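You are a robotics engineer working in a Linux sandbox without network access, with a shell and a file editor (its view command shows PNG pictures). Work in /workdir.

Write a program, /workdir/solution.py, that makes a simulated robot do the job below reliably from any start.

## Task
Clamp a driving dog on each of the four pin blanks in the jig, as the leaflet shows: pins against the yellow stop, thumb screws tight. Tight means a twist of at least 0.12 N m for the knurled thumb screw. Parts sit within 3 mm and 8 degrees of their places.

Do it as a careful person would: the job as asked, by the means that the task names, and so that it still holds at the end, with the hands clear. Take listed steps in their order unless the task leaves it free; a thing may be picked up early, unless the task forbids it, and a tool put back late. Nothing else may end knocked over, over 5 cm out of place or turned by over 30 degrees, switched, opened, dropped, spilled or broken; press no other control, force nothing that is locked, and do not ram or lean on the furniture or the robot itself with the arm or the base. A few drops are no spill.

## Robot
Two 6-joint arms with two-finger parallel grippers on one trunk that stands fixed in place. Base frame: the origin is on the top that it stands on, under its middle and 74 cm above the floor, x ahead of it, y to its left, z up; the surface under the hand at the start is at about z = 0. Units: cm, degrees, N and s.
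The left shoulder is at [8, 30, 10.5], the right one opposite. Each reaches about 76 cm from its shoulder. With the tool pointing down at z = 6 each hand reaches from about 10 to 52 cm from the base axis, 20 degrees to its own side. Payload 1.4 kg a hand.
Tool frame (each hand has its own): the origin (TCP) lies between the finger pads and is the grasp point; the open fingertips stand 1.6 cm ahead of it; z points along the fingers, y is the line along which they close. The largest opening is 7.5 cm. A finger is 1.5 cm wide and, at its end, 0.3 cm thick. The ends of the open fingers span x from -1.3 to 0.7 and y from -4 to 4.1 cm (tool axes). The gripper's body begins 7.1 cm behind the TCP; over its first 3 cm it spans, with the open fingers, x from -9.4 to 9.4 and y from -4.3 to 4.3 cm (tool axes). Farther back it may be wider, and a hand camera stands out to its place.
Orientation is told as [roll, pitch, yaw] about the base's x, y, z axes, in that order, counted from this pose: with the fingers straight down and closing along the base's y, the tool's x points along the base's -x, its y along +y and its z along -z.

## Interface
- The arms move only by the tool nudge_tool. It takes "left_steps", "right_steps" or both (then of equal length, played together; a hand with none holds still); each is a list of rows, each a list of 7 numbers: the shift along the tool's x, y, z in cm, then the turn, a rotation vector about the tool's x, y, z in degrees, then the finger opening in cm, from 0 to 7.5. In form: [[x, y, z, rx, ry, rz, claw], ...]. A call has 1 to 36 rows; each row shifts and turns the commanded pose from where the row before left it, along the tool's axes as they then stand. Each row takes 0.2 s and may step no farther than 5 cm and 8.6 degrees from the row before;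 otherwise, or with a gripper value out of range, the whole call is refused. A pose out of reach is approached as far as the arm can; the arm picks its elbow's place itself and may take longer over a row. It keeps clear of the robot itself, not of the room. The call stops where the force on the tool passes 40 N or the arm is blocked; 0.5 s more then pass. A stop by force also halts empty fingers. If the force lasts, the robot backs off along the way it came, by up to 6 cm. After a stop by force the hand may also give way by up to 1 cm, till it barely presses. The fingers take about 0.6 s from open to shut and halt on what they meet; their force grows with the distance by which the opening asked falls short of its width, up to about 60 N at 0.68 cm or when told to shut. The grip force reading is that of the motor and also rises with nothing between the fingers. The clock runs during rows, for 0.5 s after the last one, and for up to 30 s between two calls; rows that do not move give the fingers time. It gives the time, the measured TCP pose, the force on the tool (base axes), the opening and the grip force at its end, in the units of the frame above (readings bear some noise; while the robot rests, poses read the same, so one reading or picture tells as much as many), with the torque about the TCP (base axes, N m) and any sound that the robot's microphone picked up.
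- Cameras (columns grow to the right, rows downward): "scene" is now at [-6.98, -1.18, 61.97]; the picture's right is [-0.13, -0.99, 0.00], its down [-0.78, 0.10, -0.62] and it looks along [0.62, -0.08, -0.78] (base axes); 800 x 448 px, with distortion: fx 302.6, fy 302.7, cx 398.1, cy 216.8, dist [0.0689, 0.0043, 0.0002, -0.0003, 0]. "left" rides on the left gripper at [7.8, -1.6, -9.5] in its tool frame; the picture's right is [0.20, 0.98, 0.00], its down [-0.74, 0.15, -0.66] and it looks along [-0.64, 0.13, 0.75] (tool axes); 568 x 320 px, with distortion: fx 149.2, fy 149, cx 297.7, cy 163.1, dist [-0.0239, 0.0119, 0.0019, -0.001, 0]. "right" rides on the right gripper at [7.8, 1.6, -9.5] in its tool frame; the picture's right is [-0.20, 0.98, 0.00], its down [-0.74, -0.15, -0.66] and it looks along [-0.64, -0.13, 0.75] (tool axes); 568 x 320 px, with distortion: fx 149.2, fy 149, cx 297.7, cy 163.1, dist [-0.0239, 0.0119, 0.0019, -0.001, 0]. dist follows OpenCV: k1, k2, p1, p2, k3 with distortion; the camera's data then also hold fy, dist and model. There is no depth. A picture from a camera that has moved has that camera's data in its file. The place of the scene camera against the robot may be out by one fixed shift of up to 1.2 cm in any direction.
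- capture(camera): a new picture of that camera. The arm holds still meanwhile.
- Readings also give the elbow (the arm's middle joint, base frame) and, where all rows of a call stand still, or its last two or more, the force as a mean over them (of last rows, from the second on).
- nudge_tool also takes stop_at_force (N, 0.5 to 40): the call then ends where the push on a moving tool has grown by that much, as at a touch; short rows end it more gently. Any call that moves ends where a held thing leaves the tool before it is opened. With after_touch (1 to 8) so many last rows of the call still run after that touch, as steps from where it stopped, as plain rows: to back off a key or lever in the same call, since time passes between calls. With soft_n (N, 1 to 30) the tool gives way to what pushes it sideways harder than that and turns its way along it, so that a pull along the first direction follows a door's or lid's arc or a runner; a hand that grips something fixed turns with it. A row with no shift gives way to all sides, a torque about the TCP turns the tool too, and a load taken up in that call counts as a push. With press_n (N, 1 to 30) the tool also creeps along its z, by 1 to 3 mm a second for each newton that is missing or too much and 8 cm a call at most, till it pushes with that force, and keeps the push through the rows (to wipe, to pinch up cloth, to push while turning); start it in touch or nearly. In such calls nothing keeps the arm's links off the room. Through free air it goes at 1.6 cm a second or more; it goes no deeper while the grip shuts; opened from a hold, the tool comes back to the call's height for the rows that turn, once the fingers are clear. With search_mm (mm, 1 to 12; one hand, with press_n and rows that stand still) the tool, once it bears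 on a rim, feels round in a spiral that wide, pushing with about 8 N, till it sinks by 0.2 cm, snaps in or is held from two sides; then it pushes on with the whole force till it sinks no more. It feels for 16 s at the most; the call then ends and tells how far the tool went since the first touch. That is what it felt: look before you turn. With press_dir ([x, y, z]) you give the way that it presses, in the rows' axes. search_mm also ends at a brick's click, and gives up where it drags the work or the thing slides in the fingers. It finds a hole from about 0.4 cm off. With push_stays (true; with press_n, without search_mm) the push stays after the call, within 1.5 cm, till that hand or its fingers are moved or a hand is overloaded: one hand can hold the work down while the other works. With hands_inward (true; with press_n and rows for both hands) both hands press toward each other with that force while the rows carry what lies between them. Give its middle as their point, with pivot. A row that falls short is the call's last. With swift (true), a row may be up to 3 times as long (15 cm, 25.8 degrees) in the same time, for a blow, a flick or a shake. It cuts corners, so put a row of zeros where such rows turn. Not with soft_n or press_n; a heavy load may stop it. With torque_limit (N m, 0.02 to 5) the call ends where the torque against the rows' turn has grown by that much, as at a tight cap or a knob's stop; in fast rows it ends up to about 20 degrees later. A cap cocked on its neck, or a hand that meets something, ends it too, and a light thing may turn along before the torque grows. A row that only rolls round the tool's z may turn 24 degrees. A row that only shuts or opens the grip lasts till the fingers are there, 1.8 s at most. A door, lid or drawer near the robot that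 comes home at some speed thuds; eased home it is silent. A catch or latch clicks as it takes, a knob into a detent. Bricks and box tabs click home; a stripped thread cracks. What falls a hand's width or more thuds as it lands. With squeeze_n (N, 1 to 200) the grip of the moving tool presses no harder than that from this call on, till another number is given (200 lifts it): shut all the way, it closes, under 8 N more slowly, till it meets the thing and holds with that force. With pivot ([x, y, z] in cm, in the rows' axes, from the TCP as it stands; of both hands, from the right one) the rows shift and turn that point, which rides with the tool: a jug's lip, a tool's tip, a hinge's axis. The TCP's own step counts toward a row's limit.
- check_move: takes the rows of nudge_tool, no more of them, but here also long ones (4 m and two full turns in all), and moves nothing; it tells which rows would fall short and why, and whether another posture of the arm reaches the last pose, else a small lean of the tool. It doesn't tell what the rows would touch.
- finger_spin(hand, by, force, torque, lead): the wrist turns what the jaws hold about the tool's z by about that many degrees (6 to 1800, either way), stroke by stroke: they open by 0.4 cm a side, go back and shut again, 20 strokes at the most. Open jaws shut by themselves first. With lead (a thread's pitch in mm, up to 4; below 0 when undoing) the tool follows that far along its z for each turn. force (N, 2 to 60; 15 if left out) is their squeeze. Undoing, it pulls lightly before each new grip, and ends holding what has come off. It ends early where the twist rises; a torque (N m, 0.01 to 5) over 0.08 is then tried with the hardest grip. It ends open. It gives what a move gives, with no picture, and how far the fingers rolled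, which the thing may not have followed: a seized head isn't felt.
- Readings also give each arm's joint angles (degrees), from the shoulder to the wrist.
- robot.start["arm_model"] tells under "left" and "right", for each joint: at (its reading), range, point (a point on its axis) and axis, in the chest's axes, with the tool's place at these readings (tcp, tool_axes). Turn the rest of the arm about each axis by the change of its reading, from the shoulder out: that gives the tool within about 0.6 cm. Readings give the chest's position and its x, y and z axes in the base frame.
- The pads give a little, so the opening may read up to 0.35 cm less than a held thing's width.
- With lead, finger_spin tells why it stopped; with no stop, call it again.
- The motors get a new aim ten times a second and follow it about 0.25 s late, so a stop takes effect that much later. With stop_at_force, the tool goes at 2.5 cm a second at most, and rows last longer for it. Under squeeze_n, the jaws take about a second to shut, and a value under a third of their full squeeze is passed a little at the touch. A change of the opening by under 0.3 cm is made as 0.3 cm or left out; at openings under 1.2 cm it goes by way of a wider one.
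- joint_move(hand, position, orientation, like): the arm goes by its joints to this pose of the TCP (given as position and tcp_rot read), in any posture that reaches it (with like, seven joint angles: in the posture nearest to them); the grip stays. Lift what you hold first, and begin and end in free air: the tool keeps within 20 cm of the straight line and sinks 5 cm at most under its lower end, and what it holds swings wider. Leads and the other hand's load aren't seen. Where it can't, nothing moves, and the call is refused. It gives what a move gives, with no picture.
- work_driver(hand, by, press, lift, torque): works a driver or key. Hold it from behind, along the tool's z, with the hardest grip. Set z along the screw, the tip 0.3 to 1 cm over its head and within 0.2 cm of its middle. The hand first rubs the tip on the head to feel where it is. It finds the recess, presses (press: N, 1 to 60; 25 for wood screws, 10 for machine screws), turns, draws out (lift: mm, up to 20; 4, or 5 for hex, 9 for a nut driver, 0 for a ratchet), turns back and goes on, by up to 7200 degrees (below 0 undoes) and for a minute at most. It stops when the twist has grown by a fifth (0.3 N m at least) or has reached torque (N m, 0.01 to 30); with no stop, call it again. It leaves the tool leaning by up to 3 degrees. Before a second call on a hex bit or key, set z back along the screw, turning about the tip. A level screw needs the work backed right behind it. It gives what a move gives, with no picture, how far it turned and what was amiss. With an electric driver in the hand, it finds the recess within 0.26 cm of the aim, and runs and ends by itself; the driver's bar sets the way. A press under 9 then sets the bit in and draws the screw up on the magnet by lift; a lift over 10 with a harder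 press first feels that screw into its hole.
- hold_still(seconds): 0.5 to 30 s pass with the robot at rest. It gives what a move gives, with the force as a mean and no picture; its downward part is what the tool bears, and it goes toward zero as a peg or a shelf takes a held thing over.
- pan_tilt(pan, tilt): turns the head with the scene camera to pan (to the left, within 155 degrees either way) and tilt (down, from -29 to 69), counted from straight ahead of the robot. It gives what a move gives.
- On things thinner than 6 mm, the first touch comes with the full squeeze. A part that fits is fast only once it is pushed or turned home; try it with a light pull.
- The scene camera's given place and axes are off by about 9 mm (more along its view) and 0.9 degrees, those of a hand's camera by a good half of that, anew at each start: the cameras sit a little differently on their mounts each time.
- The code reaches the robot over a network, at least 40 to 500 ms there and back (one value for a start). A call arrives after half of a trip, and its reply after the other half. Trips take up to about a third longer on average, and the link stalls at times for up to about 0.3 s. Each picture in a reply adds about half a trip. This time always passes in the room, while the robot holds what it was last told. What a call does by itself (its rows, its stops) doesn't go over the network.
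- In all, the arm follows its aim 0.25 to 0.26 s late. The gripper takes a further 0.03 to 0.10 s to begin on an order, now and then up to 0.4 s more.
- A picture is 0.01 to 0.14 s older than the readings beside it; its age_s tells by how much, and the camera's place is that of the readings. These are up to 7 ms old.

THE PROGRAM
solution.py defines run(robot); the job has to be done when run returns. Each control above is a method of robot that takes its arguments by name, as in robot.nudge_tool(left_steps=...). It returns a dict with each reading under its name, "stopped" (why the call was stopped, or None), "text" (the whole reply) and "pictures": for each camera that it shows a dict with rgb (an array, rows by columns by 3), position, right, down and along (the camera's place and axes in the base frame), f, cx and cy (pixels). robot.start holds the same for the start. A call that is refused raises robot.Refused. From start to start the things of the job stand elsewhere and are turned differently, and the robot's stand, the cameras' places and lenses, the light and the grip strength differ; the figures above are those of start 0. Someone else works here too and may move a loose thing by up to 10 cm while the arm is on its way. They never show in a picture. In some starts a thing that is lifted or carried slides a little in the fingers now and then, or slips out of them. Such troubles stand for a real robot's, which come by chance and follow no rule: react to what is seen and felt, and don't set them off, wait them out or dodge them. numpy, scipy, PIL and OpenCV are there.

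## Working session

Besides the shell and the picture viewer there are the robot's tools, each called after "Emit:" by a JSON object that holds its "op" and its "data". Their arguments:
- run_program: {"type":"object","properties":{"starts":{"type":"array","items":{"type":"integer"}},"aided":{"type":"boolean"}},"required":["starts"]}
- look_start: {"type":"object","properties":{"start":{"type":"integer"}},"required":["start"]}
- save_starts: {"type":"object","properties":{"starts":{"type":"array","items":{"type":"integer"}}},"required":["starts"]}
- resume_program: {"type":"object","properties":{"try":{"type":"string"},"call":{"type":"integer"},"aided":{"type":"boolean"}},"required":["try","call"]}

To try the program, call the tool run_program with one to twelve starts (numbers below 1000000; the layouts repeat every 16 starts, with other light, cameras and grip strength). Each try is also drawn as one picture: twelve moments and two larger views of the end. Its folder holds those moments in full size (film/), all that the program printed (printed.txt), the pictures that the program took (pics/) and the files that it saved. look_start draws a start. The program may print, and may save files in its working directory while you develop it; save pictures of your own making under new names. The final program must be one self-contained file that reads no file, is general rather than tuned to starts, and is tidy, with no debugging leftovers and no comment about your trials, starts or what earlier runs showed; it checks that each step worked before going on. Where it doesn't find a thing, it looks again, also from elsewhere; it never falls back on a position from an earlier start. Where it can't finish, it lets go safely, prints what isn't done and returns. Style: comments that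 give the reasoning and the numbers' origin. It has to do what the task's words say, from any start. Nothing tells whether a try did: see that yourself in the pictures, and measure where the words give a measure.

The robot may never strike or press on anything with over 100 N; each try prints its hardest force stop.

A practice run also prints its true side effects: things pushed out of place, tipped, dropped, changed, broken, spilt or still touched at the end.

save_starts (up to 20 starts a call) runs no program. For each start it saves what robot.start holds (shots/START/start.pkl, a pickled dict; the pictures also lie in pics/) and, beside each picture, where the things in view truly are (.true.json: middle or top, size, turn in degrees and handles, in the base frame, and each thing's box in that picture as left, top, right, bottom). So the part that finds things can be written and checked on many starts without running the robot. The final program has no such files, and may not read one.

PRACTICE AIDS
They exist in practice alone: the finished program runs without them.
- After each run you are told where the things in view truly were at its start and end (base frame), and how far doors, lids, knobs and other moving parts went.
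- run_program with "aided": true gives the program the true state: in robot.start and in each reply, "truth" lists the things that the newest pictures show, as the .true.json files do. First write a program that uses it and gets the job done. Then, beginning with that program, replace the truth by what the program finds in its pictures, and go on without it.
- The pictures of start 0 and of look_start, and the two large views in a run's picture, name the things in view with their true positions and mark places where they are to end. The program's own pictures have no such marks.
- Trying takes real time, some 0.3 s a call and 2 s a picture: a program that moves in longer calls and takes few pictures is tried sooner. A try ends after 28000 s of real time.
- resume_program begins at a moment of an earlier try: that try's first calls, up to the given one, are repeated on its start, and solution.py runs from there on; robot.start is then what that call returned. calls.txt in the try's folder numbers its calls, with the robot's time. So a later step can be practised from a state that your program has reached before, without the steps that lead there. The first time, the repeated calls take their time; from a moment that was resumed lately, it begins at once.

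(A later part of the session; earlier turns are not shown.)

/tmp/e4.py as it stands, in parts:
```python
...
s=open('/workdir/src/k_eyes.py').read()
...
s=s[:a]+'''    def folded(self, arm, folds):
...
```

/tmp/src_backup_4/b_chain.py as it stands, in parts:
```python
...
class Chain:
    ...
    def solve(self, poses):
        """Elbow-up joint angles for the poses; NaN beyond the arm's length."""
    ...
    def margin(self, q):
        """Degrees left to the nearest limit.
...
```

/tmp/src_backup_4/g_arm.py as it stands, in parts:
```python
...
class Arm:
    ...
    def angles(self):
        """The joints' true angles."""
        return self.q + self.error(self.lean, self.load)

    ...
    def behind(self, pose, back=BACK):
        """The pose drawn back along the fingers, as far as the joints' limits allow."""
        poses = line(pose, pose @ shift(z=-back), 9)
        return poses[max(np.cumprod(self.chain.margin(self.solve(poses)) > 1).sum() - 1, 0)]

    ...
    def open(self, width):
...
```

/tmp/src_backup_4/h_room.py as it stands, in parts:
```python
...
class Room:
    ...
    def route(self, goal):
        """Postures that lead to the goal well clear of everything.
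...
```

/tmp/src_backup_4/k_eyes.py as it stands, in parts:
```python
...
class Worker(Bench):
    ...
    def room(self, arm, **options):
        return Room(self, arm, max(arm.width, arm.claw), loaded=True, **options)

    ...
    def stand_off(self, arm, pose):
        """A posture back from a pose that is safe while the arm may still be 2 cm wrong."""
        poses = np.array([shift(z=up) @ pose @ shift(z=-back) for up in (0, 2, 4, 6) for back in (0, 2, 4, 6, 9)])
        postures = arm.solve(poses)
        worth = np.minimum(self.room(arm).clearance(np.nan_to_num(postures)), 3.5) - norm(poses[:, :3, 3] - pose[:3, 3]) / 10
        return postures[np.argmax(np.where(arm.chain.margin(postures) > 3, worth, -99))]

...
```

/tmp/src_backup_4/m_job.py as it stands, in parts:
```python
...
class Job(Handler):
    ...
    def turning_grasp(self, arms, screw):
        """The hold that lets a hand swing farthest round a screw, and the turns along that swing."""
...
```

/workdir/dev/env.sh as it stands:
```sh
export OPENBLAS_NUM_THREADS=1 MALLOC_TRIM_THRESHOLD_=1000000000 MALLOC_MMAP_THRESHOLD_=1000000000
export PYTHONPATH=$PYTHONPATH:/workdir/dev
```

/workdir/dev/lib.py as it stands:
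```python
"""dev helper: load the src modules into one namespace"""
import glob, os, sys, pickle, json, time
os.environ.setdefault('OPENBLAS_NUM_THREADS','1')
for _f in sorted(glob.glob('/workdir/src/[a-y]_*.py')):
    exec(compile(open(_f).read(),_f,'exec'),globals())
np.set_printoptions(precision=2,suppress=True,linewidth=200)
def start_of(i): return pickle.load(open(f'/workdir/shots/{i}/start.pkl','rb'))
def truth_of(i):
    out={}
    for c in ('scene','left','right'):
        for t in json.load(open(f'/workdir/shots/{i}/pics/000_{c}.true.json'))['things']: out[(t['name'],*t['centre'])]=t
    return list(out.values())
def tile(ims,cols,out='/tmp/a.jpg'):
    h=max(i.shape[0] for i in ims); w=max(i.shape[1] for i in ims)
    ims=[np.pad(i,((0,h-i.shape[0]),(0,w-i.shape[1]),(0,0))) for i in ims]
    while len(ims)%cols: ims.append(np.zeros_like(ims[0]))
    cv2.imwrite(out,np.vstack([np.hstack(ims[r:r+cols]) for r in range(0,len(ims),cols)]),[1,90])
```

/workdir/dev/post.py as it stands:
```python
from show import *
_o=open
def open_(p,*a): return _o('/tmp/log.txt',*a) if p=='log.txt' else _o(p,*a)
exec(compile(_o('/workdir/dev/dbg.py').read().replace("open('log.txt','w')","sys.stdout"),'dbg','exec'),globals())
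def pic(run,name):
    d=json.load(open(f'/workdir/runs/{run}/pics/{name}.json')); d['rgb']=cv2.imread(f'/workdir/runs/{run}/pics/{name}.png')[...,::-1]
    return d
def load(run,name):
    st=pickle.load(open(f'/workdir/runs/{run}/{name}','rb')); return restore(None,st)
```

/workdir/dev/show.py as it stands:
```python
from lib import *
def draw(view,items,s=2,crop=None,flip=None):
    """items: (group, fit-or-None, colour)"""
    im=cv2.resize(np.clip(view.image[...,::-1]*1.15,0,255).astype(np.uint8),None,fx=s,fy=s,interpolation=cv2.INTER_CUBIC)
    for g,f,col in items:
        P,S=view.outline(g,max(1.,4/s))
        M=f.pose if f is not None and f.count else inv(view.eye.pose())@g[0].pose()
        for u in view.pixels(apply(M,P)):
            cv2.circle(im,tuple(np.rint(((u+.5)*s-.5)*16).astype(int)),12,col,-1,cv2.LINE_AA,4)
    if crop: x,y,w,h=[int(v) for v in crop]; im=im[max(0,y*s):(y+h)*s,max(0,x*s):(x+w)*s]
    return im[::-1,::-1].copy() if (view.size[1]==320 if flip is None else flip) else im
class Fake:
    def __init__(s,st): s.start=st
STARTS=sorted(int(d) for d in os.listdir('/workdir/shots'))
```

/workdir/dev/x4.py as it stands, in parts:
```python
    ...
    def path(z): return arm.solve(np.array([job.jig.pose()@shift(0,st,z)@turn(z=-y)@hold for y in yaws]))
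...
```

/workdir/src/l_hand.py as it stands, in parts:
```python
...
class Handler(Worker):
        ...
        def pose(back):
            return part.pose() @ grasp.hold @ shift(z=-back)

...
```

Emit:
{"op": "run_program", "data": {"starts": [200,201,202,203,204,205,206,207,208,209,210,211]}}

```text
start 200: the program ran to its end; ended at 1845 s after 721 calls; force stops 0; side effects: none; picture: runs/030_start200/film.png
truly, at the start (base frame, cm): tailed driving dog middle [34.5, -42.9, 3.7], turned -77.0 degrees; plain pin blank middle [29.1, 32.0, 2.6], turned -117.0 degrees; tailed driving dog middle [35.9, -49.2, 3.7], turned -77.0 degrees; plain pin blank middle [27.2, 28.2, 2.6], turned -117.0 degrees; tailed driving dog middle [40.7, -41.5, 3.7], turned -77.0 degrees; plain pin blank middle [25.3, 24.5, 2.6], turned -117.0 degrees; tailed driving dog middle [42.1, -47.7, 3.7], turned -77.0 degrees; plain pin blank middle [23.3, 20.8, 2.6], turned -117.0 degrees; knurled thumb screw middle [15.2, -37.0, 1.8], turned -92.0 degrees; knurled thumb screw middle [15.0, -42.2, 1.8], turned -92.0 degrees; knurled thumb screw middle [20.4, -37.3, 1.8], turned -92.0 degrees; knurled thumb screw middle [20.2, -42.4, 1.8], turned -92.0 degrees; pin rest middle [26.2, 26.4, 1.4], turned -117.0 degrees; screw block middle [17.7, -39.7, 0.9], turned -92.0 degrees; dog block middle [38.3, -45.3, 1.4], turned -77.0 degrees; brown crate middle [67.0, 35.5, 5.2], turned -87.0 degrees
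truly, at the end (base frame, cm): tailed driving dog middle [35.4, -20.5, 4.3], turned -89.0 degrees; plain pin blank middle [30.0, -20.5, 5.6], turned -90.0 degrees; tailed driving dog middle [35.4, -6.5, 4.3], turned 91.0 degrees; plain pin blank middle [30.0, -6.5, 5.6], turned -90.0 degrees; tailed driving dog middle [35.4, -27.5, 4.3], turned 91.0 degrees; plain pin blank middle [30.0, -13.5, 5.6], turned -90.0 degrees; tailed driving dog middle [35.4, -13.5, 4.3], turned 91.0 degrees; plain pin blank middle [30.0, -27.5, 5.6], turned -90.0 degrees; knurled thumb screw middle [35.4, -20.5, 7.6], turned 100.0 degrees; knurled thumb screw middle [35.4, -27.5, 7.6], turned -18.0 degrees; knurled thumb screw middle [35.4, -13.5, 7.6], turned -20.0 degrees; knurled thumb screw middle [35.4, -6.5, 7.6], turned -10.0 degrees; screw block middle [17.8, -39.8, 0.9], turned -92.0 degrees; dog block middle [38.3, -45.3, 1.4], turned -77.0 degrees
Done: 4 of 4 dogs seated, 4 of 4 pins against the stop, 4 of 4 screws tight
calls 721 views 194 real 1833 cpu 186

start 201: the program ran to its end; ended at 1683 s after 716 calls; force stops 0; side effects: none; picture: runs/030_start201/film.png
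truly, at the start (base frame, cm): tailed driving dog middle [35.2, -38.6, 3.7], turned -102.0 degrees; plain pin blank middle [31.8, 28.4, 2.6], turned -118.0 degrees; tailed driving dog middle [33.9, -44.9, 3.7], turned -102.0 degrees; plain pin blank middle [29.8, 24.7, 2.6], turned -118.0 degrees; tailed driving dog middle [41.5, -40.0, 3.7], turned -102.0 degrees; plain pin blank middle [27.8, 21.0, 2.6], turned -118.0 degrees; tailed driving dog middle [40.2, -46.2, 3.7], turned -102.0 degrees; plain pin blank middle [25.8, 17.3, 2.6], turned -118.0 degrees; knurled thumb screw middle [22.3, -37.4, 1.8], turned -111.0 degrees; knurled thumb screw middle [20.4, -42.3, 1.8], turned -111.0 degrees; knurled thumb screw middle [27.1, -39.3, 1.8], turned -111.0 degrees; knurled thumb screw middle [25.3, -44.2, 1.8], turned -111.0 degrees; pin rest middle [28.8, 22.8, 1.4], turned -118.0 degrees; screw block middle [23.8, -40.8, 0.9], turned -111.0 degrees; dog block middle [37.7, -42.4, 1.4], turned -102.0 degrees; brown crate middle [67.0, 35.5, 5.2], turned -87.0 degrees
truly, at the end (base frame, cm): tailed driving dog middle [35.4, -27.5, 4.3], turned 91.0 degrees; plain pin blank middle [30.0, -13.5, 5.6], turned -90.0 degrees; tailed driving dog middle [35.4, -6.5, 4.3], turned 91.0 degrees; plain pin blank middle [30.0, -6.5, 5.6], turned -90.0 degrees; tailed driving dog middle [35.4, -13.5, 4.3], turned -89.0 degrees; plain pin blank middle [30.0, -20.5, 5.6], turned -90.0 degrees; tailed driving dog middle [35.4, -20.5, 4.3], turned 91.0 degrees; plain pin blank middle [30.0, -27.5, 5.6], turned 90.0 degrees; knurled thumb screw middle [35.4, -27.5, 7.6], turned -89.0 degrees; knurled thumb screw middle [35.4, -13.5, 7.6], turned -38.0 degrees; knurled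 thumb screw middle [35.4, -20.5, 7.6], turned -69.0 degrees; knurled thumb screw middle [35.4, -6.5, 7.6], turned -38.0 degrees; screw block middle [23.9, -40.8, 0.9], turned -111.0 degrees; dog block middle [37.7, -42.4, 1.4], turned -102.0 degrees; pin rest middle [28.7, 22.7, 1.4], turned -118.0 degrees
Trouble with a screw: right arm: out of reach
Trouble with a screw: right arm: out of reach
Trouble with a screw: right arm: out of reach
Trouble with a screw: right arm: out of reach
Done: 4 of 4 dogs seated, 4 of 4 pins against the stop, 4 of 4 screws tight
calls 716 views 196 real 1718 cpu 184

start 202: the program ran to its end; ended at 1749 s after 757 calls; force stops 0; side effects: none; picture: runs/030_start202/film.png
truly, at the start (base frame, cm): tailed driving dog middle [34.5, -43.9, 3.7], turned -98.0 degrees; plain pin blank middle [30.3, 29.4, 2.6], turned -82.0 degrees; tailed driving dog middle [33.6, -50.3, 3.7], turned -98.0 degrees; plain pin blank middle [30.9, 25.2, 2.6], turned -82.0 degrees; tailed driving dog middle [40.9, -44.9, 3.7], turned -98.0 degrees; plain pin blank middle [31.5, 21.0, 2.6], turned -82.0 degrees; tailed driving dog middle [39.9, -51.2, 3.7], turned -98.0 degrees; plain pin blank middle [32.1, 16.9, 2.6], turned -82.0 degrees; knurled thumb screw middle [18.4, -42.2, 1.8], turned -65.0 degrees; knurled thumb screw middle [20.6, -46.9, 1.8], turned -65.0 degrees; knurled thumb screw middle [23.1, -39.9, 1.8], turned -65.0 degrees; knurled thumb screw middle [25.3, -44.6, 1.8], turned -65.0 degrees; pin rest middle [31.2, 23.1, 1.4], turned -82.0 degrees; screw block middle [21.8, -43.4, 0.9], turned -65.0 degrees; dog block middle [37.2, -47.6, 1.4], turned -98.0 degrees; brown crate middle [67.0, 35.5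, 5.2], turned -87.0 degrees
truly, at the end (base frame, cm): tailed driving dog middle [35.4, -27.5, 4.3], turned 90.0 degrees; plain pin blank middle [30.0, -6.5, 5.6], turned -90.0 degrees; tailed driving dog middle [35.4, -6.5, 4.3], turned 91.0 degrees; plain pin blank middle [30.0, -20.5, 5.6], turned -90.0 degrees; tailed driving dog middle [35.4, -20.5, 4.3], turned 92.0 degrees; plain pin blank middle [30.0, -13.5, 5.6], turned -90.0 degrees; tailed driving dog middle [35.4, -13.5, 4.3], turned -89.0 degrees; plain pin blank middle [30.0, -27.5, 5.6], turned -90.0 degrees; knurled thumb screw middle [35.4, -13.5, 7.6], turned 31.0 degrees; knurled thumb screw middle [35.4, -27.5, 7.6], turned -9.0 degrees; knurled thumb screw middle [35.4, -20.5, 7.6], turned -18.0 degrees; knurled thumb screw middle [35.4, -6.5, 7.6], turned 10.0 degrees; screw block middle [21.8, -43.4, 0.9], turned -65.0 degrees; dog block middle [37.2, -47.6, 1.4], turned -98.0 degrees; pin rest middle [31.2, 23.0, 1.4], turned -82.0 degrees
Trouble with a screw: right arm: out of reach
Done: 4 of 4 dogs seated, 4 of 4 pins against the stop, 4 of 4 screws tight
calls 757 views 200 real 1814 cpu 197

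start 203: the program ran to its end; ended at 1345 s after 626 calls; force stops 0; side effects: none; picture: runs/030_start203/film.png
truly, at the start (base frame, cm): tailed driving dog middle [35.2, -39.7, 3.7], turned -107.0 degrees; plain pin blank middle [24.7, 33.4, 2.6], turned -67.0 degrees; tailed driving dog middle [33.3, -45.8, 3.7], turned -107.0 degrees; plain pin blank middle [26.4, 29.5, 2.6], turned -67.0 degrees; tailed driving dog middle [41.3, -41.6, 3.7], turned -107.0 degrees; plain pin blank middle [28.1, 25.6, 2.6], turned -67.0 degrees; tailed driving dog middle [39.4, -47.7, 3.7], turned -107.0 degrees; plain pin blank middle [29.7, 21.8, 2.6], turned -67.0 degrees; knurled thumb screw middle [14.2, -40.8, 1.8], turned -79.0 degrees; knurled thumb screw middle [15.2, -45.9, 1.8], turned -79.0 degrees; knurled thumb screw middle [19.3, -39.8, 1.8], turned -79.0 degrees; knurled thumb screw middle [20.3, -44.9, 1.8], turned -79.0 degrees; screw block middle [17.3, -42.9, 0.9], turned -79.0 degrees; pin rest middle [27.2, 27.6, 1.4], turned -67.0 degrees; dog block middle [37.3, -43.7, 1.4], turned -107.0 degrees; brown crate middle [67.0, 35.5, 5.2], turned -87.0 degrees
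truly, at the end (base frame, cm): tailed driving dog middle [35.4, -27.5, 4.3], turned 89.0 degrees; plain pin blank middle [30.0, -13.5, 5.6], turned -90.0 degrees; tailed driving dog middle [35.4, -6.5, 4.3], turned 88.0 degrees; plain pin blank middle [30.0, -6.5, 5.6], turned -90.0 degrees; tailed driving dog middle [35.4, -20.5, 4.3], turned 91.0 degrees; plain pin blank middle [30.0, -20.5, 5.6], turned -90.0 degrees; tailed driving dog middle [35.4, -13.5, 4.3], turned -90.0 degrees; plain pin blank middle [30.0, -27.5, 5.6], turned -90.0 degrees; knurled thumb screw middle [35.4, -27.5, 7.6], turned -11.0 degrees; knurled thumb screw middle [35.4, -20.5, 7.6], turned -10.0 degrees; knurled thumb screw middle [35.4, -6.5, 7.6], turned -2.0 degrees; screw block middle [17.3, -42.9, 0.9], turned -79.0 degrees; dog block middle [37.3, -43.7, 1.4], turned -107.0 degrees; pin rest middle [27.2, 27.6, 1.4], turned -67.0 degrees; leaflet middle [59.0, -23.0, 13.3], turned -86.0 degrees
Trouble with a screw: right arm: out of reach
Trouble with a screw: right arm: out of reach
Trouble with a screw: right arm: out of reach
Trouble with a screw: right arm: out of reach
Trouble with a screw: right arm: out of reach
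Trouble with a screw: right arm: out of reach
Trouble with a screw: right arm: out of reach
NOT done; only 4 of 4 dogs seated, 4 of 4 pins against the stop, 2 of 4 screws tight
calls 626 views 169 real 1514 cpu 172

start 204: the program ran to its end; ended at 556 s after 310 calls; force stops 0; side effects: none; picture: runs/030_start204/film.png
truly, at the start (base frame, cm): tailed driving dog middle [24.8, -59.3, 3.7], turned -102.0 degrees; plain pin blank middle [21.7, -0.7, 2.6], turned -102.0 degrees; tailed driving dog middle [23.5, -65.5, 3.7], turned -102.0 degrees; plain pin blank middle [20.8, -4.8, 2.6], turned -102.0 degrees; tailed driving dog middle [31.1, -60.6, 3.7], turned -102.0 degrees; plain pin blank middle [19.9, -8.9, 2.6], turned -102.0 degrees; tailed driving dog middle [29.8, -66.9, 3.7], turned -102.0 degrees; plain pin blank middle [19.0, -13.0, 2.6], turned -102.0 degrees; knurled thumb screw middle [7.5, -56.6, 1.8], turned -89.0 degrees; knurled thumb screw middle [7.5, -61.8, 1.8], turned -89.0 degrees; knurled thumb screw middle [12.7, -56.6, 1.8], turned -89.0 degrees; knurled thumb screw middle [12.7, -61.8, 1.8], turned -89.0 degrees; screw block middle [10.1, -59.2, 0.9], turned -89.0 degrees; dog block middle [27.3, -63.1, 1.4], turned -102.0 degrees; brown crate middle [57.0, 15.5, 5.2], turned -87.0 degrees; pin rest middle [20.4, -6.9, 1.4], turned -102.0 degrees
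truly, at the end (base frame, cm): tailed driving dog middle [25.4, -26.5, 4.3], turned 91.0 degrees; plain pin blank middle [21.7, -0.7, 2.6], turned -102.0 degrees; tailed driving dog middle [25.4, -40.5, 4.3], turned -90.0 degrees; plain pin blank middle [17.0, -26.5, 5.6], turned 90.0 degrees; tailed driving dog middle [25.4, -33.5, 4.3], turned -90.0 degrees; plain pin blank middle [20.0, -33.5, 5.6], turned -90.0 degrees; tailed driving dog middle [25.4, -47.5, 4.3], turned -90.0 degrees; plain pin blank middle [19.0, -13.0, 2.6], turned -102.0 degrees; knurled thumb screw middle [12.7, -56.6, 1.8], turned -89.0 degrees; knurled thumb screw middle [12.7, -61.8, 1.8], turned -89.0 degrees; brown crate middle [57.0, 15.5, 5.2], turned -87.0 degrees; pin rest middle [20.4, -6.9, 1.4], turned -102.0 degrees; leaflet middle [47.3, -27.3, 13.3], turned -82.0 degrees; screw block middle [10.1, -59.2, 0.9], turned -89.0 degrees; dog block middle [27.3, -63.1, 1.4], turned -102.0 degrees
Trouble with a pin: the fingers do not get round the pin
Trouble with a pin: the fingers do not get round the pin
Trouble with a pin: the fingers do not get round the pin
Trouble with a pin: the fingers do not get round the pin
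Trouble with a pin: the fingers do not get round the pin
Trouble with a pin: the fingers do not get round the pin
Trouble with a pin: the fingers do not get round the pin
NOT done; only 4 of 4 dogs seated, 1 of 4 pins against the stop, 0 of 4 screws tight
calls 310 views 78 real 793 cpu 119

start 205: the program ran to its end; ended at 1419 s after 561 calls; force stops 0; side effects: none; picture: runs/030_start205/film.png
truly, at the start (base frame, cm): tailed driving dog middle [34.0, -37.9, 3.7], turned -95.0 degrees; plain pin blank middle [33.8, 25.9, 2.6], turned -100.0 degrees; tailed driving dog middle [33.5, -44.3, 3.7], turned -95.0 degrees; plain pin blank middle [33.1, 21.8, 2.6], turned -100.0 degrees; tailed driving dog middle [40.4, -38.5, 3.7], turned -95.0 degrees; plain pin blank middle [32.3, 17.7, 2.6], turned -100.0 degrees; tailed driving dog middle [39.8, -44.9, 3.7], turned -95.0 degrees; plain pin blank middle [31.5, 13.5, 2.6], turned -100.0 degrees; knurled thumb screw middle [19.8, -41.2, 1.8], turned -116.0 degrees; knurled thumb screw middle [17.5, -45.8, 1.8], turned -116.0 degrees; knurled thumb screw middle [24.4, -43.5, 1.8], turned -116.0 degrees; knurled thumb screw middle [22.1, -48.2, 1.8], turned -116.0 degrees; screw block middle [21.0, -44.7, 0.9], turned -116.0 degrees; pin rest middle [32.7, 19.7, 1.4], turned -100.0 degrees; dog block middle [36.9, -41.4, 1.4], turned -95.0 degrees; brown crate middle [67.0, 35.5, 5.2], turned -87.0 degrees
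truly, at the end (base frame, cm): tailed driving dog middle [35.4, -27.5, 4.3], turned 91.0 degrees; plain pin blank middle [30.0, -13.5, 5.6], turned -90.0 degrees; tailed driving dog middle [35.4, -6.5, 4.3], turned 90.0 degrees; plain pin blank middle [30.0, -6.5, 5.6], turned -90.0 degrees; tailed driving dog middle [35.4, -13.5, 4.3], turned -90.0 degrees; plain pin blank middle [30.0, -27.5, 5.6], turned -90.0 degrees; tailed driving dog middle [35.4, -20.5, 4.3], turned 90.0 degrees; plain pin blank middle [30.0, -20.5, 5.6], turned -90.0 degrees; knurled thumb screw middle [19.8, -41.2, 1.8], turned -116.0 degrees; knurled thumb screw middle [35.4, -27.5, 7.6], turned -49.0 degrees; knurled thumb screw middle [35.4, -6.5, 8.2], turned 73.0 degrees; knurled thumb screw middle [22.1, -48.2, 1.8], turned -116.0 degrees; screw block middle [21.0, -44.7, 0.9], turned -116.0 degrees; dog block middle [36.9, -41.4, 1.4], turned -95.0 degrees; pin rest middle [32.7, 19.6, 1.4], turned -100.0 degrees
Trouble with a screw: right arm: out of reach
Trouble with a screw: the screw is not seen where it should be
Trouble with a screw: the screw is not seen where it should be
Trouble with a screw: left arm: out of reach
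Trouble with a screw: left arm: out of reach
Trouble with a screw: left arm: out of reach
Trouble with a screw: left arm: out of reach
Trouble with a screw: left arm: out of reach
NOT done; only 4 of 4 dogs seated, 4 of 4 pins against the stop, 1 of 4 screws tight
calls 561 views 167 real 1649 cpu 335

start 206: the program ran to its end; ended at 1943 s after 847 calls; force stops 0; side effects: none; picture: runs/030_start206/film.png
truly, at the start (base frame, cm): tailed driving dog middle [15.6, -6.2, 3.7], turned -166.0 degrees; plain pin blank middle [79.7, 13.2, 2.6], turned -161.0 degrees; tailed driving dog middle [9.4, -7.8, 3.7], turned -166.0 degrees; plain pin blank middle [75.7, 11.8, 2.6], turned -161.0 degrees; tailed driving dog middle [17.1, -12.4, 3.7], turned -166.0 degrees; plain pin blank middle [71.8, 10.4, 2.6], turned -161.0 degrees; tailed driving dog middle [10.9, -14.0, 3.7], turned -166.0 degrees; plain pin blank middle [67.8, 9.0, 2.6], turned -161.0 degrees; knurled thumb screw middle [25.1, 17.9, 1.8], turned -180.0 degrees; knurled thumb screw middle [19.9, 17.9, 1.8], turned -180.0 degrees; knurled thumb screw middle [25.1, 12.7, 1.8], turned -180.0 degrees; knurled thumb screw middle [19.9, 12.7, 1.8], turned -180.0 degrees; screw block middle [22.5, 15.3, 0.9], turned -180.0 degrees; dog block middle [13.3, -10.1, 1.4], turned -166.0 degrees; pin rest middle [73.8, 11.1, 1.4], turned -161.0 degrees
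truly, at the end (base frame, cm): tailed driving dog middle [53.5, -5.4, 4.3], turned -180.0 degrees; plain pin blank middle [53.5, 0.0, 5.6], turned -180.0 degrees; tailed driving dog middle [32.5, -5.4, 4.3], turned -179.0 degrees; plain pin blank middle [46.5, 0.0, 5.6], turned -180.0 degrees; tailed driving dog middle [46.5, -5.4, 4.3], turned -180.0 degrees; plain pin blank middle [32.5, 0.0, 5.6], turned -180.0 degrees; tailed driving dog middle [39.5, -5.4, 4.3], turned -179.0 degrees; plain pin blank middle [39.5, 0.0, 5.6], turned -180.0 degrees; knurled thumb screw middle [53.5, -5.4, 7.6], turned 140.0 degrees; knurled thumb screw middle [46.5, -5.4, 7.6], turned 140.0 degrees; knurled thumb screw middle [39.5, -5.4, 7.6], turned 151.0 degrees; knurled thumb screw middle [32.5, -5.4, 7.6], turned 151.0 degrees; screw block middle [22.5, 15.3, 0.9], turned 180.0 degrees; dog block middle [13.3, -10.1, 1.4], turned -166.0 degrees
Done: 4 of 4 dogs seated, 4 of 4 pins against the stop, 4 of 4 screws tight
calls 847 views 224 real 1853 cpu 160

start 207: the program ran to its end; ended at 2087 s after 913 calls; force stops 0; side effects: none; picture: runs/030_start207/film.png
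truly, at the start (base frame, cm): tailed driving dog middle [20.2, -5.9, 3.7], turned 175.0 degrees; plain pin blank middle [81.1, 12.4, 2.6], turned 169.0 degrees; tailed driving dog middle [13.9, -5.3, 3.7], turned 175.0 degrees; plain pin blank middle [77.0, 13.2, 2.6], turned 169.0 degrees; tailed driving dog middle [19.7, -12.3, 3.7], turned 175.0 degrees; plain pin blank middle [72.9, 14.0, 2.6], turned 169.0 degrees; tailed driving dog middle [13.3, -11.7, 3.7], turned 175.0 degrees; plain pin blank middle [68.7, 14.7, 2.6], turned 169.0 degrees; knurled thumb screw middle [24.4, 19.1, 1.8], turned -172.0 degrees; knurled thumb screw middle [19.3, 18.4, 1.8], turned -172.0 degrees; knurled thumb screw middle [25.2, 13.9, 1.8], turned -172.0 degrees; knurled thumb screw middle [20.0, 13.2, 1.8], turned -172.0 degrees; screw block middle [22.2, 16.2, 0.9], turned -172.0 degrees; leaflet middle [54.4, -23.5, 13.3], turned -174.0 degrees; pin rest middle [74.9, 13.6, 1.4], turned 169.0 degrees; dog block middle [16.8, -8.8, 1.4], turned 175.0 degrees
truly, at the end (base frame, cm): tailed driving dog middle [46.5, -5.4, 4.3], turned -179.0 degrees; plain pin blank middle [53.5, 0.0, 5.6], turned -180.0 degrees; tailed driving dog middle [32.5, -5.4, 4.3], turned -178.0 degrees; plain pin blank middle [46.5, 0.0, 5.6], turned -180.0 degrees; tailed driving dog middle [53.5, -5.4, 4.3], turned -180.0 degrees; plain pin blank middle [39.5, 0.0, 5.6], turned -180.0 degrees; tailed driving dog middle [39.5, -5.4, 4.3], turned 179.0 degrees; plain pin blank middle [32.5, 0.0, 5.6], turned 0.0 degrees; knurled thumb screw middle [53.5, -5.4, 7.6], turned 151.0 degrees; knurled thumb screw middle [39.5, -5.4, 7.6], turned 150.0 degrees; knurled thumb screw middle [46.5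, -5.4, 7.6], turned 152.0 degrees; knurled thumb screw middle [32.5, -5.4, 7.6], turned 162.0 degrees; dog block middle [16.8, -8.8, 1.4], turned 175.0 degrees; screw block middle [22.2, 16.1, 0.9], turned -172.0 degrees; leaflet middle [54.4, -23.5, 13.3], turned -174.0 degrees
Done: 4 of 4 dogs seated, 4 of 4 pins against the stop, 4 of 4 screws tight
calls 913 views 232 real 2011 cpu 215

start 208: the program ran to its end; ended at 1841 s after 836 calls; force stops 0; side effects: none; picture: runs/030_start208/film.png
truly, at the start (base frame, cm): tailed driving dog middle [20.6, -3.4, 3.7], turned -176.0 degrees; plain pin blank middle [79.5, 10.1, 2.6], turned -148.0 degrees; tailed driving dog middle [14.2, -3.9, 3.7], turned -176.0 degrees; plain pin blank middle [76.0, 7.8, 2.6], turned -148.0 degrees; tailed driving dog middle [21.0, -9.8, 3.7], turned -176.0 degrees; plain pin blank middle [72.4, 5.6, 2.6], turned -148.0 degrees; tailed driving dog middle [14.6, -10.3, 3.7], turned -176.0 degrees; plain pin blank middle [68.9, 3.3, 2.6], turned -148.0 degrees; knurled thumb screw middle [27.3, 15.3, 1.8], turned 152.0 degrees; knurled thumb screw middle [22.7, 17.7, 1.8], turned 152.0 degrees; knurled thumb screw middle [24.9, 10.7, 1.8], turned 152.0 degrees; knurled thumb screw middle [20.3, 13.1, 1.8], turned 152.0 degrees; screw block middle [23.8, 14.2, 0.9], turned 152.0 degrees; leaflet middle [64.5, -29.4, 13.3], turned -159.0 degrees; dog block middle [17.6, -6.8, 1.4], turned -176.0 degrees; pin rest middle [74.2, 6.7, 1.4], turned -148.0 degrees
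truly, at the end (base frame, cm): tailed driving dog middle [53.5, -5.4, 4.3], turned -179.0 degrees; plain pin blank middle [53.5, 0.0, 5.6], turned -180.0 degrees; tailed driving dog middle [32.5, -5.4, 4.3], turned -179.0 degrees; plain pin blank middle [46.5, 0.0, 5.6], turned -180.0 degrees; tailed driving dog middle [46.5, -5.4, 4.3], turned -178.0 degrees; plain pin blank middle [39.5, 0.0, 5.6], turned -180.0 degrees; tailed driving dog middle [39.5, -5.4, 4.3], turned -178.0 degrees; plain pin blank middle [32.5, 0.0, 5.6], turned 0.0 degrees; knurled thumb screw middle [46.5, -5.4, 7.6], turned 122.0 degrees; knurled thumb screw middle [53.5, -5.4, 7.6], turned 111.0 degrees; knurled thumb screw middle [32.5, -5.4, 7.6], turned 130.0 degrees; knurled thumb screw middle [39.5, -5.4, 7.6], turned 121.0 degrees; dog block middle [17.6, -6.9, 1.4], turned -176.0 degrees; screw block middle [23.8, 14.1, 0.9], turned 152.0 degrees; leaflet middle [64.5, -29.4, 13.3], turned -159.0 degrees
Done: 4 of 4 dogs seated, 4 of 4 pins against the stop, 4 of 4 screws tight
calls 836 views 221 real 1852 cpu 177

start 209: the program ran to its end; ended at 749 s after 417 calls; force stops 0; side effects: none; picture: runs/030_start209/film.png
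truly, at the start (base frame, cm): tailed driving dog middle [34.8, -43.9, 3.7], turned -92.0 degrees; plain pin blank middle [27.8, 26.2, 2.6], turned -83.0 degrees; tailed driving dog middle [34.5, -50.3, 3.7], turned -92.0 degrees; plain pin blank middle [28.3, 22.0, 2.6], turned -83.0 degrees; tailed driving dog middle [41.2, -44.2, 3.7], turned -92.0 degrees; plain pin blank middle [28.8, 17.9, 2.6], turned -83.0 degrees; tailed driving dog middle [40.9, -50.6, 3.7], turned -92.0 degrees; plain pin blank middle [29.3, 13.7, 2.6], turned -83.0 degrees; knurled thumb screw middle [23.0, -39.0, 1.8], turned -92.0 degrees; knurled thumb screw middle [22.8, -44.2, 1.8], turned -92.0 degrees; knurled thumb screw middle [28.2, -39.2, 1.8], turned -92.0 degrees; knurled thumb screw middle [28.0, -44.4, 1.8], turned -92.0 degrees; pin rest middle [28.6, 19.9, 1.4], turned -83.0 degrees; screw block middle [25.5, -41.7, 0.9], turned -92.0 degrees; dog block middle [37.8, -47.3, 1.4], turned -92.0 degrees; brown crate middle [67.0, 35.5, 5.2], turned -87.0 degrees
truly, at the end (base frame, cm): tailed driving dog middle [35.4, -27.5, 4.3], turned 90.0 degrees; plain pin blank middle [30.0, -13.5, 5.6], turned -90.0 degrees; tailed driving dog middle [35.4, -6.5, 4.3], turned 90.0 degrees; plain pin blank middle [30.0, -6.5, 5.6], turned -90.0 degrees; tailed driving dog middle [35.4, -20.5, 4.3], turned 90.0 degrees; plain pin blank middle [30.0, -20.5, 5.6], turned -90.0 degrees; tailed driving dog middle [35.4, -13.5, 4.3], turned 90.0 degrees; plain pin blank middle [30.0, -27.5, 5.6], turned -90.0 degrees; knurled thumb screw middle [45.4, -25.2, 1.4], turned -52.0 degrees; knurled thumb screw middle [22.8, -44.2, 1.8], turned -92.0 degrees; knurled thumb screw middle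 [28.2, -39.2, 1.8], turned -93.0 degrees; knurled thumb screw middle [28.0, -44.4, 1.8], turned -92.0 degrees; screw block middle [25.5, -41.7, 0.9], turned -92.0 degrees; dog block middle [37.8, -47.3, 1.4], turned -93.0 degrees; pin rest middle [28.5, 19.8, 1.4], turned -83.0 degrees
Trouble with a screw: the screw is not seen where it should be
Trouble with a screw: the screw is not seen where it should be
Trouble with a screw: right arm: out of reach
Trouble with a screw: the screw is not seen where it should be
Trouble with a screw: right arm: out of reach
Trouble with a screw: the screw is not seen where it should be
Trouble with a screw: right arm: out of reach
NOT done; only 4 of 4 dogs seated, 4 of 4 pins against the stop, 0 of 4 screws tight
calls 417 views 126 real 1022 cpu 155

start 210: the program ran to its end; ended at 2117 s after 936 calls; force stops 0; side effects: none; picture: runs/030_start210/film.png
truly, at the start (base frame, cm): tailed driving dog middle [16.3, -5.4, 3.7], turned -170.0 degrees; plain pin blank middle [79.9, 6.8, 2.6], turned -149.0 degrees; tailed driving dog middle [10.0, -6.5, 3.7], turned -170.0 degrees; plain pin blank middle [76.3, 4.6, 2.6], turned -149.0 degrees; tailed driving dog middle [17.3, -11.7, 3.7], turned -170.0 degrees; plain pin blank middle [72.7, 2.4, 2.6], turned -149.0 degrees; tailed driving dog middle [11.0, -12.8, 3.7], turned -170.0 degrees; plain pin blank middle [69.2, 0.2, 2.6], turned -149.0 degrees; knurled thumb screw middle [31.7, 19.3, 1.8], turned -163.0 degrees; knurled thumb screw middle [26.7, 17.7, 1.8], turned -163.0 degrees; knurled thumb screw middle [33.2, 14.3, 1.8], turned -163.0 degrees; knurled thumb screw middle [28.3, 12.8, 1.8], turned -163.0 degrees; screw block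 middle [30.0, 16.0, 0.9], turned -163.0 degrees; dog block middle [13.6, -9.1, 1.4], turned -170.0 degrees; pin rest middle [74.5, 3.5, 1.4], turned -149.0 degrees
truly, at the end (base frame, cm): tailed driving dog middle [46.5, -5.4, 4.3], turned -179.0 degrees; plain pin blank middle [53.5, 0.0, 5.6], turned -180.0 degrees; tailed driving dog middle [32.5, -5.4, 4.3], turned -179.0 degrees; plain pin blank middle [46.5, 0.0, 5.6], turned -180.0 degrees; tailed driving dog middle [53.5, -5.4, 4.3], turned 179.0 degrees; plain pin blank middle [39.5, 0.0, 5.6], turned 0.0 degrees; tailed driving dog middle [39.5, -5.4, 4.3], turned 179.0 degrees; plain pin blank middle [32.5, 0.0, 5.6], turned 0.0 degrees; knurled thumb screw middle [32.5, -5.4, 7.6], turned 170.0 degrees; knurled thumb screw middle [53.5, -5.4, 7.6], turned 159.0 degrees; knurled thumb screw middle [39.5, -5.4, 7.6], turned 179.0 degrees; knurled thumb screw middle [46.5, -5.4, 7.6], turned 172.0 degrees; screw block middle [29.9, 16.0, 0.9], turned -161.0 degrees; dog block middle [13.6, -9.1, 1.4], turned -170.0 degrees
Trouble with a screw: right arm: out of reach
Done: 4 of 4 dogs seated, 4 of 4 pins against the stop, 4 of 4 screws tight
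calls 936 views 235 real 2024 cpu 197

start 211: the program ran to its end; ended at 1680 s after 699 calls; force stops 0; side effects: none; picture: runs/030_start211/film.png
truly, at the start (base frame, cm): tailed driving dog middle [23.4, -60.8, 3.7], turned -73.0 degrees; plain pin blank middle [22.0, -0.7, 2.6], turned -97.0 degrees; tailed driving dog middle [25.3, -66.9, 3.7], turned -73.0 degrees; plain pin blank middle [21.4, -4.8, 2.6], turned -97.0 degrees; tailed driving dog middle [29.5, -58.9, 3.7], turned -73.0 degrees; plain pin blank middle [20.9, -9.0, 2.6], turned -97.0 degrees; tailed driving dog middle [31.4, -65.0, 3.7], turned -73.0 degrees; plain pin blank middle [20.4, -13.2, 2.6], turned -97.0 degrees; knurled thumb screw middle [2.2, -53.4, 1.8], turned -99.0 degrees; knurled thumb screw middle [1.4, -58.5, 1.8], turned -99.0 degrees; knurled thumb screw middle [7.3, -54.2, 1.8], turned -99.0 degrees; knurled thumb screw middle [6.5, -59.3, 1.8], turned -99.0 degrees; leaflet middle [49.2, -47.6, 13.3], turned -92.0 degrees; brown crate middle [57.0, 15.5, 5.2], turned -87.0 degrees; pin rest middle [21.2, -6.9, 1.4], turned -97.0 degrees; dog block middle [27.4, -62.9, 1.4], turned -73.0 degrees
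truly, at the end (base frame, cm): tailed driving dog middle [25.4, -26.5, 4.3], turned 91.0 degrees; plain pin blank middle [20.0, -33.5, 5.6], turned 90.0 degrees; tailed driving dog middle [25.4, -40.5, 4.3], turned -89.0 degrees; plain pin blank middle [20.0, -40.5, 5.6], turned -90.0 degrees; tailed driving dog middle [25.4, -33.5, 4.3], turned -89.0 degrees; plain pin blank middle [20.0, -47.5, 5.6], turned -90.0 degrees; tailed driving dog middle [25.4, -47.5, 4.3], turned -88.0 degrees; plain pin blank middle [20.0, -26.5, 5.6], turned -90.0 degrees; knurled thumb screw middle [25.4, -33.5, 7.6], turned -20.0 degrees; knurled thumb screw middle [25.4, -47.5, 7.6], turned -49.0 degrees; knurled thumb screw middle [25.4, -26.5, 7.6], turned -8.0 degrees; knurled thumb screw middle [25.4, -40.5, 7.6], turned -48.0 degrees; pin rest middle [21.2, -6.9, 1.4], turned -97.0 degrees; brown crate middle [57.0, 15.5, 5.2], turned -87.0 degrees
Done: 4 of 4 dogs seated, 4 of 4 pins against the stop, 4 of 4 screws tight
calls 699 views 195 real 1766 cpu 198
```

```bash
cd /workdir; for s in 201 202 203 205 209 210; do echo == $s; grep -h "RECOVER\|TEXT" runs/030_start$s/log.txt | grep -B1 RECOVER | grep -v '^--' | cut -c1-330 | head -8; done
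```

```text
== 201
   TEXT right hand out of reach, approached as far as the arm can: row 17 (row 17: joint 4 at its end (1 is at the shoulder); short by 0.3 cm and 4.0 degrees)
RECOVER right arm: out of reach ['fit_next', 'tighten', 'reach', 'go', 'glide', 'move', 'send']
   TEXT right hand out of reach, approached as far as the arm can: row 2 (row 2: joint 4 at its end (1 is at the shoulder); short by 0.4 cm and 2.0 degrees)
RECOVER right arm: out of reach ['fit_next', 'tighten', 'reach', 'go', 'glide', 'move', 'send']
   TEXT right hand out of reach, approached as far as the arm can: row 2 (row 2: joint 4 at its end (1 is at the shoulder); short by 0.4 cm and 1.0 degrees)
RECOVER right arm: out of reach ['fit_next', 'tighten', 'reach', 'go', 'glide', 'move', 'send']
   TEXT right hand out of reach, approached as far as the arm can: row 2 (row 2: joint 4 at its end (1 is at the shoulder); short by 0.4 cm and 1.0 degrees)
RECOVER right arm: out of reach ['fit_next', 'tighten', 'reach', 'go', 'glide', 'move', 'send']
== 202
   TEXT right hand out of reach, approached as far as the arm can: row 4 (row 4: the arm would meet the robot's body; short by 0.4 cm and 0.0 degrees)
RECOVER right arm: out of reach ['fit_next', 'fetch', 'take', 'reach', 'straight', 'glide', 'move', 'send']
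== 203
   TEXT right hand out of reach, approached as far as the arm can: row 16 (row 16: joint 4 at its end (1 is at the shoulder); short by 0.3 cm and 4.0 degrees)
RECOVER right arm: out of reach ['fit_next', 'tighten', 'reach', 'go', 'glide', 'move', 'send']
   TEXT right hand out of reach, approached as far as the arm can: row 2 (row 2: joint 4 at its end (1 is at the shoulder); short by 0.4 cm and 4.0 degrees)
RECOVER right arm: out of reach ['fit_next', 'tighten', 'reach', 'go', 'glide', 'move', 'send']
   TEXT right hand out of reach, approached as far as the arm can: row 2 (row 2: joint 4 at its end (1 is at the shoulder); short by 0.4 cm and 2.0 degrees)
RECOVER right arm: out of reach ['fit_next', 'tighten', 'reach', 'go', 'glide', 'move', 'send']
   TEXT right hand out of reach, approached as far as the arm can: row 8 (row 8: joint 4 at its end (1 is at the shoulder); short by 0.4 cm and 0.0 degrees)
RECOVER right arm: out of reach ['fit_next', 'tighten', 'straight', 'glide', 'move', 'send']
== 205
   TEXT right hand out of reach, approached as far as the arm can: row 6 (row 6: the arm would meet the robot's body; short by 0.4 cm and 0.0 degrees)
RECOVER right arm: out of reach ['fit_next', 'fetch', 'take', 'reach', 'straight', 'glide', 'move', 'send']
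   TEXT stopped in row 4 (right hand): the torque grew by the amount asked; the commanded pose is now the measured one
RECOVER the screw is not seen where it should be ['fit_next', 'place']
RECOVER the screw is not seen where it should be ['fit_next', 'tighten', 'reach']
   TEXT left hand out of reach, approached as far as the arm can: row 4 (row 4: joint 4 at its end (1 is at the shoulder); short by 0.4 cm and 7.0 degrees)
RECOVER left arm: out of reach ['fit_next', 'fetch', 'take', 'reach', 'go', 'glide', 'move', 'send']
   TEXT left hand out of reach, approached as far as the arm can: row 2 (row 2: joint 4 at its end (1 is at the shoulder); short by 0.2 cm and 3.0 degrees)
== 209
RECOVER the screw is not seen where it should be ['fit_next', 'place']
RECOVER the screw is not seen where it should be ['fit_next', 'tighten', 'reach']
   TEXT right hand out of reach, approached as far as the arm can: row 6 (row 6: joint 4 at its end (1 is at the shoulder); short by 0.5 cm and 0.0 degrees)
RECOVER right arm: out of reach ['recover', 'back_off', 'straight', 'glide', 'move', 'send']
RECOVER the screw is not seen where it should be ['fit_next', 'tighten', 'reach']
   TEXT right hand out of reach, approached as far as the arm can: row 6 (row 6: joint 4 at its end (1 is at the shoulder); short by 0.6 cm and 0.0 degrees)
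RECOVER right arm: out of reach ['recover', 'back_off', 'straight', 'glide', 'move', 'send']
RECOVER the screw is not seen where it should be ['fit_next', 'tighten', 'reach']
== 210
   TEXT right hand out of reach, approached as far as the arm can: row 9 (row 9: joint 4 at its end (1 is at the shoulder); short by 0.5 cm and 4.0 degrees)
RECOVER right arm: out of reach ['fit_next', 'tighten', 'reach', 'go', 'glide', 'move', 'send']
```

```bash
cd /workdir; . dev/env.sh; cat dev/ctx.sh; python - <<'EOF'
from lib import *
st=start_of(0); print(st['arm_model']['right']['range'])
EOF
grep -n -B7 -A3 "RECOVER" runs/030_start203/log.txt | cut -c1-150 | head -60; grep -c "out of reach" runs/02[45]_*/log.txt
```

```text
#!/bin/bash
# ctx.sh run_start k n [width]: the n log lines before the k-th RECOVER
L=/workdir/runs/$1/log.txt; at=$(grep -n '^RECOVER' $L | sed -n "$2p" | cut -d: -f1)
head -n $at $L | grep -v 'fingers q\|^SAVED\|TEXT stopped\|^STOPPED' | sed 's/ lead \[.*//; s/\[ */[/g; s/  */ /g; s/ tw / t/; s/in jig/@/' | tail -n $3 | cut -c1-${4:-150}
[[-148.0, 173.0], [-88.0, 118.0], [0.0, 0.0], [2.0, 175.0], [-88.0, 88.0], [2.0, 178.0], [-118.0, 118.0]]
990-      move right n=6 short [ 0.06  0.36 -0.29  0.18  0.03  0.11] q [37.8 17.4 78.  71.9 89.2 -2.9] tw -0.01 w 3.16 lead [-0.38 -1.12 -1.29 -1.21 -
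991--- view 153 right call 528 [34.44 -7.22 14.93]
992-   fingers q=0.96 n=47 s=0.0 moved [-0. -0.  0.  0. -0. -0.] z 14.93
993-   jig q=0.85 n=647 s=2.0 moved [-0.   -0.06 -0.02 -0.02  0.04 -0.09] z 0.02
994-   screw q=0.81 n=30 s=0.2 moved [ 0.   -0.01 -0.03 -0.02  0.03 -0.  ] in jig [ 0.   10.49  9.04] [ 0.03  0.02 57.3 ]
995-TURN right 25 z [-0.08  0.04 -1.  ]
996-   TEXT right hand out of reach, approached as far as the arm can: row 16 (row 16: joint 4 at its end (1 is at the shoulder); short by 0.3 cm and 
997:RECOVER right arm: out of reach ['fit_next', 'tighten', 'reach', 'go', 'glide', 'move', 'send']
998-SAVED trouble531.pkl call 531
999-SAVED screw2_1.pkl call 531
1000-TURN right 25 z [-0.08  0.04 -1.  ]
1001-   TEXT right hand out of reach, approached as far as the arm can: row 2 (row 2: joint 4 at its end (1 is at the shoulder); short by 0.4 cm and 4
1002:RECOVER right arm: out of reach ['fit_next', 'tighten', 'reach', 'go', 'glide', 'move', 'send']
1003-SAVED trouble533.pkl call 533
1004-SAVED screw2_2.pkl call 533
1005-TURN right 25 z [-0.08  0.04 -1.  ]
1006-   TEXT right hand out of reach, approached as far as the arm can: row 2 (row 2: joint 4 at its end (1 is at the shoulder); short by 0.4 cm and 2
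1007:RECOVER right arm: out of reach ['fit_next', 'tighten', 'reach', 'go', 'glide', 'move', 'send']
1008-SAVED trouble535.pkl call 535
1009-SAVED screw2_3.pkl call 535
1010-TURN right 25 z [-0.08  0.04 -1.  ]
--
1136-      move right n=4 short [ 0.31 -0.65  0.62 -0.83  0.55  0.45] q [  41.6   23.5   82.3   78.5   84.9 -111.4] tw -0.06 w 3.55 lead [-0.53 -0.89 
1137-   STROKE inf
1138--- view 169 right call 617 [35.84 -6.23  9.38]
1139-   fingers q=0.80 n=47 s=0.0 moved [0. 0. 0. 0. 0. 0.] z 9.38
1140-   jig q=0.81 n=804 s=0.8 moved [-0.02 -0.02  0.01 -0.03  0.01 -0.08] z 0.02
1141-   screw q=0.70 n=39 s=0.1 moved [ 0.    0.   -0.    0.01 -0.01 -0.  ] in jig [ 0.   10.52  8.42] [-0.03  0.04 57.3 ]
1142-   TEXT right hand out of reach, approached as far as the arm can: row 8 (row 8: joint 4 at its end (1 is at the shoulder); short by 0.4 cm and 0
1143:RECOVER right arm: out of reach ['fit_next', 'tighten', 'straight', 'glide', 'move', 'send']
1144-SAVED trouble619.pkl call 619
1145-SAVED screw2_4.pkl call 619
1146-TURN right 25 z [-0.08  0.04 -1.  ]
1147-   TEXT right hand out of reach, approached as far as the arm can: row 1 (row 1: joint 4 at its end (1 is at the shoulder); short by 0.9 cm and 1
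1148:RECOVER right arm: out of reach ['fit_next', 'tighten', 'reach', 'go', 'glide', 'move', 'send']
1149-SAVED trouble621.pkl call 621
1150-SAVED screw2_5.pkl call 621
1151-TURN right 25 z [-0.08  0.04 -1.  ]
1152-   TEXT right hand out of reach, approached as far as the arm can: row 1 (row 1: joint 4 at its end (1 is at the shoulder); short by 0.8 cm and 0
1153:RECOVER right arm: out of reach ['fit_next', 'tighten', 'reach', 'go', 'glide', 'move', 'send']
1154-SAVED trouble623.pkl call 623
1155-SAVED screw2_6.pkl call 623
1156-TURN right 25 z [-0.08  0.04 -1.  ]
runs/024_start15/log.txt:0
runs/024_start3/log.txt:1
runs/024_start9/log.txt:1
runs/025_start101/log.txt:0
runs/025_start102/log.txt:0
runs/025_start104/log.txt:0
runs/025_start108/log.txt:0
runs/025_start110/log.txt:6
runs/025_start111/log.txt:0
runs/025_start112/log.txt:0
runs/025_start114/log.txt:0
```

```bash
cd /workdir; . dev/env.sh; cat > /tmp/t1.py <<'EOF'
from post import *
for run,name in (('030_start203','trouble531.pkl'),('030_start203','trouble619.pkl'),('030_start201',None),('030_start210',None),('030_start205',None)):
    R=pickle.load(open(f'/workdir/runs/{run}/rec.pkl','rb'))
    if not name: name=os.path.basename(sorted(glob.glob(f'/workdir/runs/{run}/trouble*.pkl'))[0 if '205' not in run else 3])
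    j=load(run,name)
    for a in j.arms: print(run,name,a.side,'q',a.q,'true',a.angles(),'margin',a.chain.margin(a.angles()).round(1),'lead',a.lead[:,3])
j=load('030_start203','screw2_1.pkl'); a=j.arms[1]; s=j.fitted['screw'][10.5]
g,sw=j.turning_grasp([a],s)
print(a.solve(s.pose()@sw)[::4])
p=s.pose()@g.hold
print('behind',a.solve(a.behind(p)),'stand',j.stand_off(a,a.behind(p)))
print(j.room(a).route(j.stand_off(a,a.behind(p))))
EOF
cd dev; python /tmp/t1.py; grep -h "TEXT.*reach" ../runs/030_start203/log.txt | head -3; ls ../runs/030_start203 | grep -v "^v"
```

```text
030_start203 trouble531.pkl left q [ 89.02 -22.43 108.07  78.99  86.72  -4.8 ] true [ 88.66 -22.25 108.51  79.    88.55  -1.46] margin 9.0 lead [-1.08  0.6 ]
030_start203 trouble531.pkl right q [  41.27   22.21   72.34   87.2    85.17 -104.01] true [  41.6    23.09   72.59   85.26   84.48 -103.65] margin 2.7 lead [-1.21  1.04]
030_start203 trouble619.pkl left q [ 89.02 -22.43 108.07  78.99  86.72  -4.8 ] true [ 88.67 -22.25 108.5   79.    88.55  -1.46] margin 9.0 lead [-1.08  0.6 ]
030_start203 trouble619.pkl right q [  40.92   24.64   73.4    87.28   84.92 -112.6 ] true [  41.35   25.49   73.74   85.34   84.08 -112.23] margin 2.7 lead [-0.71  1.45]
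030_start201 trouble634.pkl left q [ 89.61 -22.93 108.08  77.93  88.29   0.31] true [ 88.81 -22.79 108.71  79.13  88.88  -1.32] margin 8.9 lead [-1.09  0.8 ]
030_start201 trouble634.pkl right q [  40.31   23.14   73.1    87.25   83.92 -106.88] true [  41.58   23.85   72.94   85.84   84.87 -108.14] margin 2.2 lead [-1.14  1.07]
030_start210 trouble645.pkl left q [-11.76 -21.27 109.2   78.73  88.68  -1.7 ] true [-12.36 -22.41 109.14  78.62  88.43  -1.9 ] margin 9.4 lead [-0.95  0.79]
030_start210 trouble645.pkl right q [ 26.76  46.67  36.64  86.59  71.79 -51.7 ] true [ 28.22  47.51  36.39  83.68  73.98 -53.5 ] margin 4.3 lead [-1.42  0.49]
030_start205 trouble521.pkl left q [ 45.69  31.9   69.03  87.86  92.52 -76.31] true [ 48.15  32.09  68.85  80.51  90.26 -74.45] margin 7.5 lead [-0.99  0.95]
030_start205 trouble521.pkl right q [-37.62 -14.52  95.21  74.43  91.13   2.32] true [-39.94 -14.22  95.19  74.29  90.24   0.49] margin 13.7 lead [-1.02  1.01]
TURN right 25 z [-0.08  0.04 -1.  ]
[[  42.31   23.67   81.82   77.14   84.5  -110.58]
 [  42.49   26.39   77.92   75.55   84.28  -78.24]
 [  41.5    28.94   74.23   74.33   85.52  -47.14]
 [  39.7    30.53   71.9    73.7    87.75  -16.96]
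 [  37.6    30.66   71.75   73.66   90.36   12.83]
 [  35.73   29.28   73.84   74.18   92.68   42.88]
 [  34.59   26.85   77.42   75.3    94.1    73.75]]
behind [  41.73   24.65   71.37   86.68   84.53 -111.16] stand [  41.73   24.65   71.37   86.68   84.53 -111.16]
[[  41.64   23.61   72.18   85.73   84.5  -106.15]
 [  41.68   24.13   71.77   86.2    84.51 -108.66]
 [  41.73   24.65   71.37   86.68   84.53 -111.16]]
   TEXT right hand out of reach, approached as far as the arm can: row 16 (row 16: joint 4 at its end (1 is at the shoulder); short by 0.3 cm and 4.0 degrees)
   TEXT right hand out of reach, approached as far as the arm can: row 2 (row 2: joint 4 at its end (1 is at the shoulder); short by 0.4 cm and 4.0 degrees)
   TEXT right hand out of reach, approached as far as the arm can: row 2 (row 2: joint 4 at its end (1 is at the shoulder); short by 0.4 cm and 2.0 degrees)
calls.txt
dog0.pkl
dog1.pkl
dog2.pkl
dog3.pkl
film
film.png
log.txt
pics
pin0.pkl
pin1.pkl
pin2.pkl
pin3.pkl
printed.txt
rec.pkl
screw0.pkl
screw1.pkl
screw2.pkl
screw2_1.pkl
screw2_2.pkl
screw2_3.pkl
screw2_4.pkl
screw2_5.pkl
screw2_6.pkl
solution.py
trouble531.pkl
trouble533.pkl
trouble535.pkl
trouble619.pkl
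trouble621.pkl
trouble623.pkl
```

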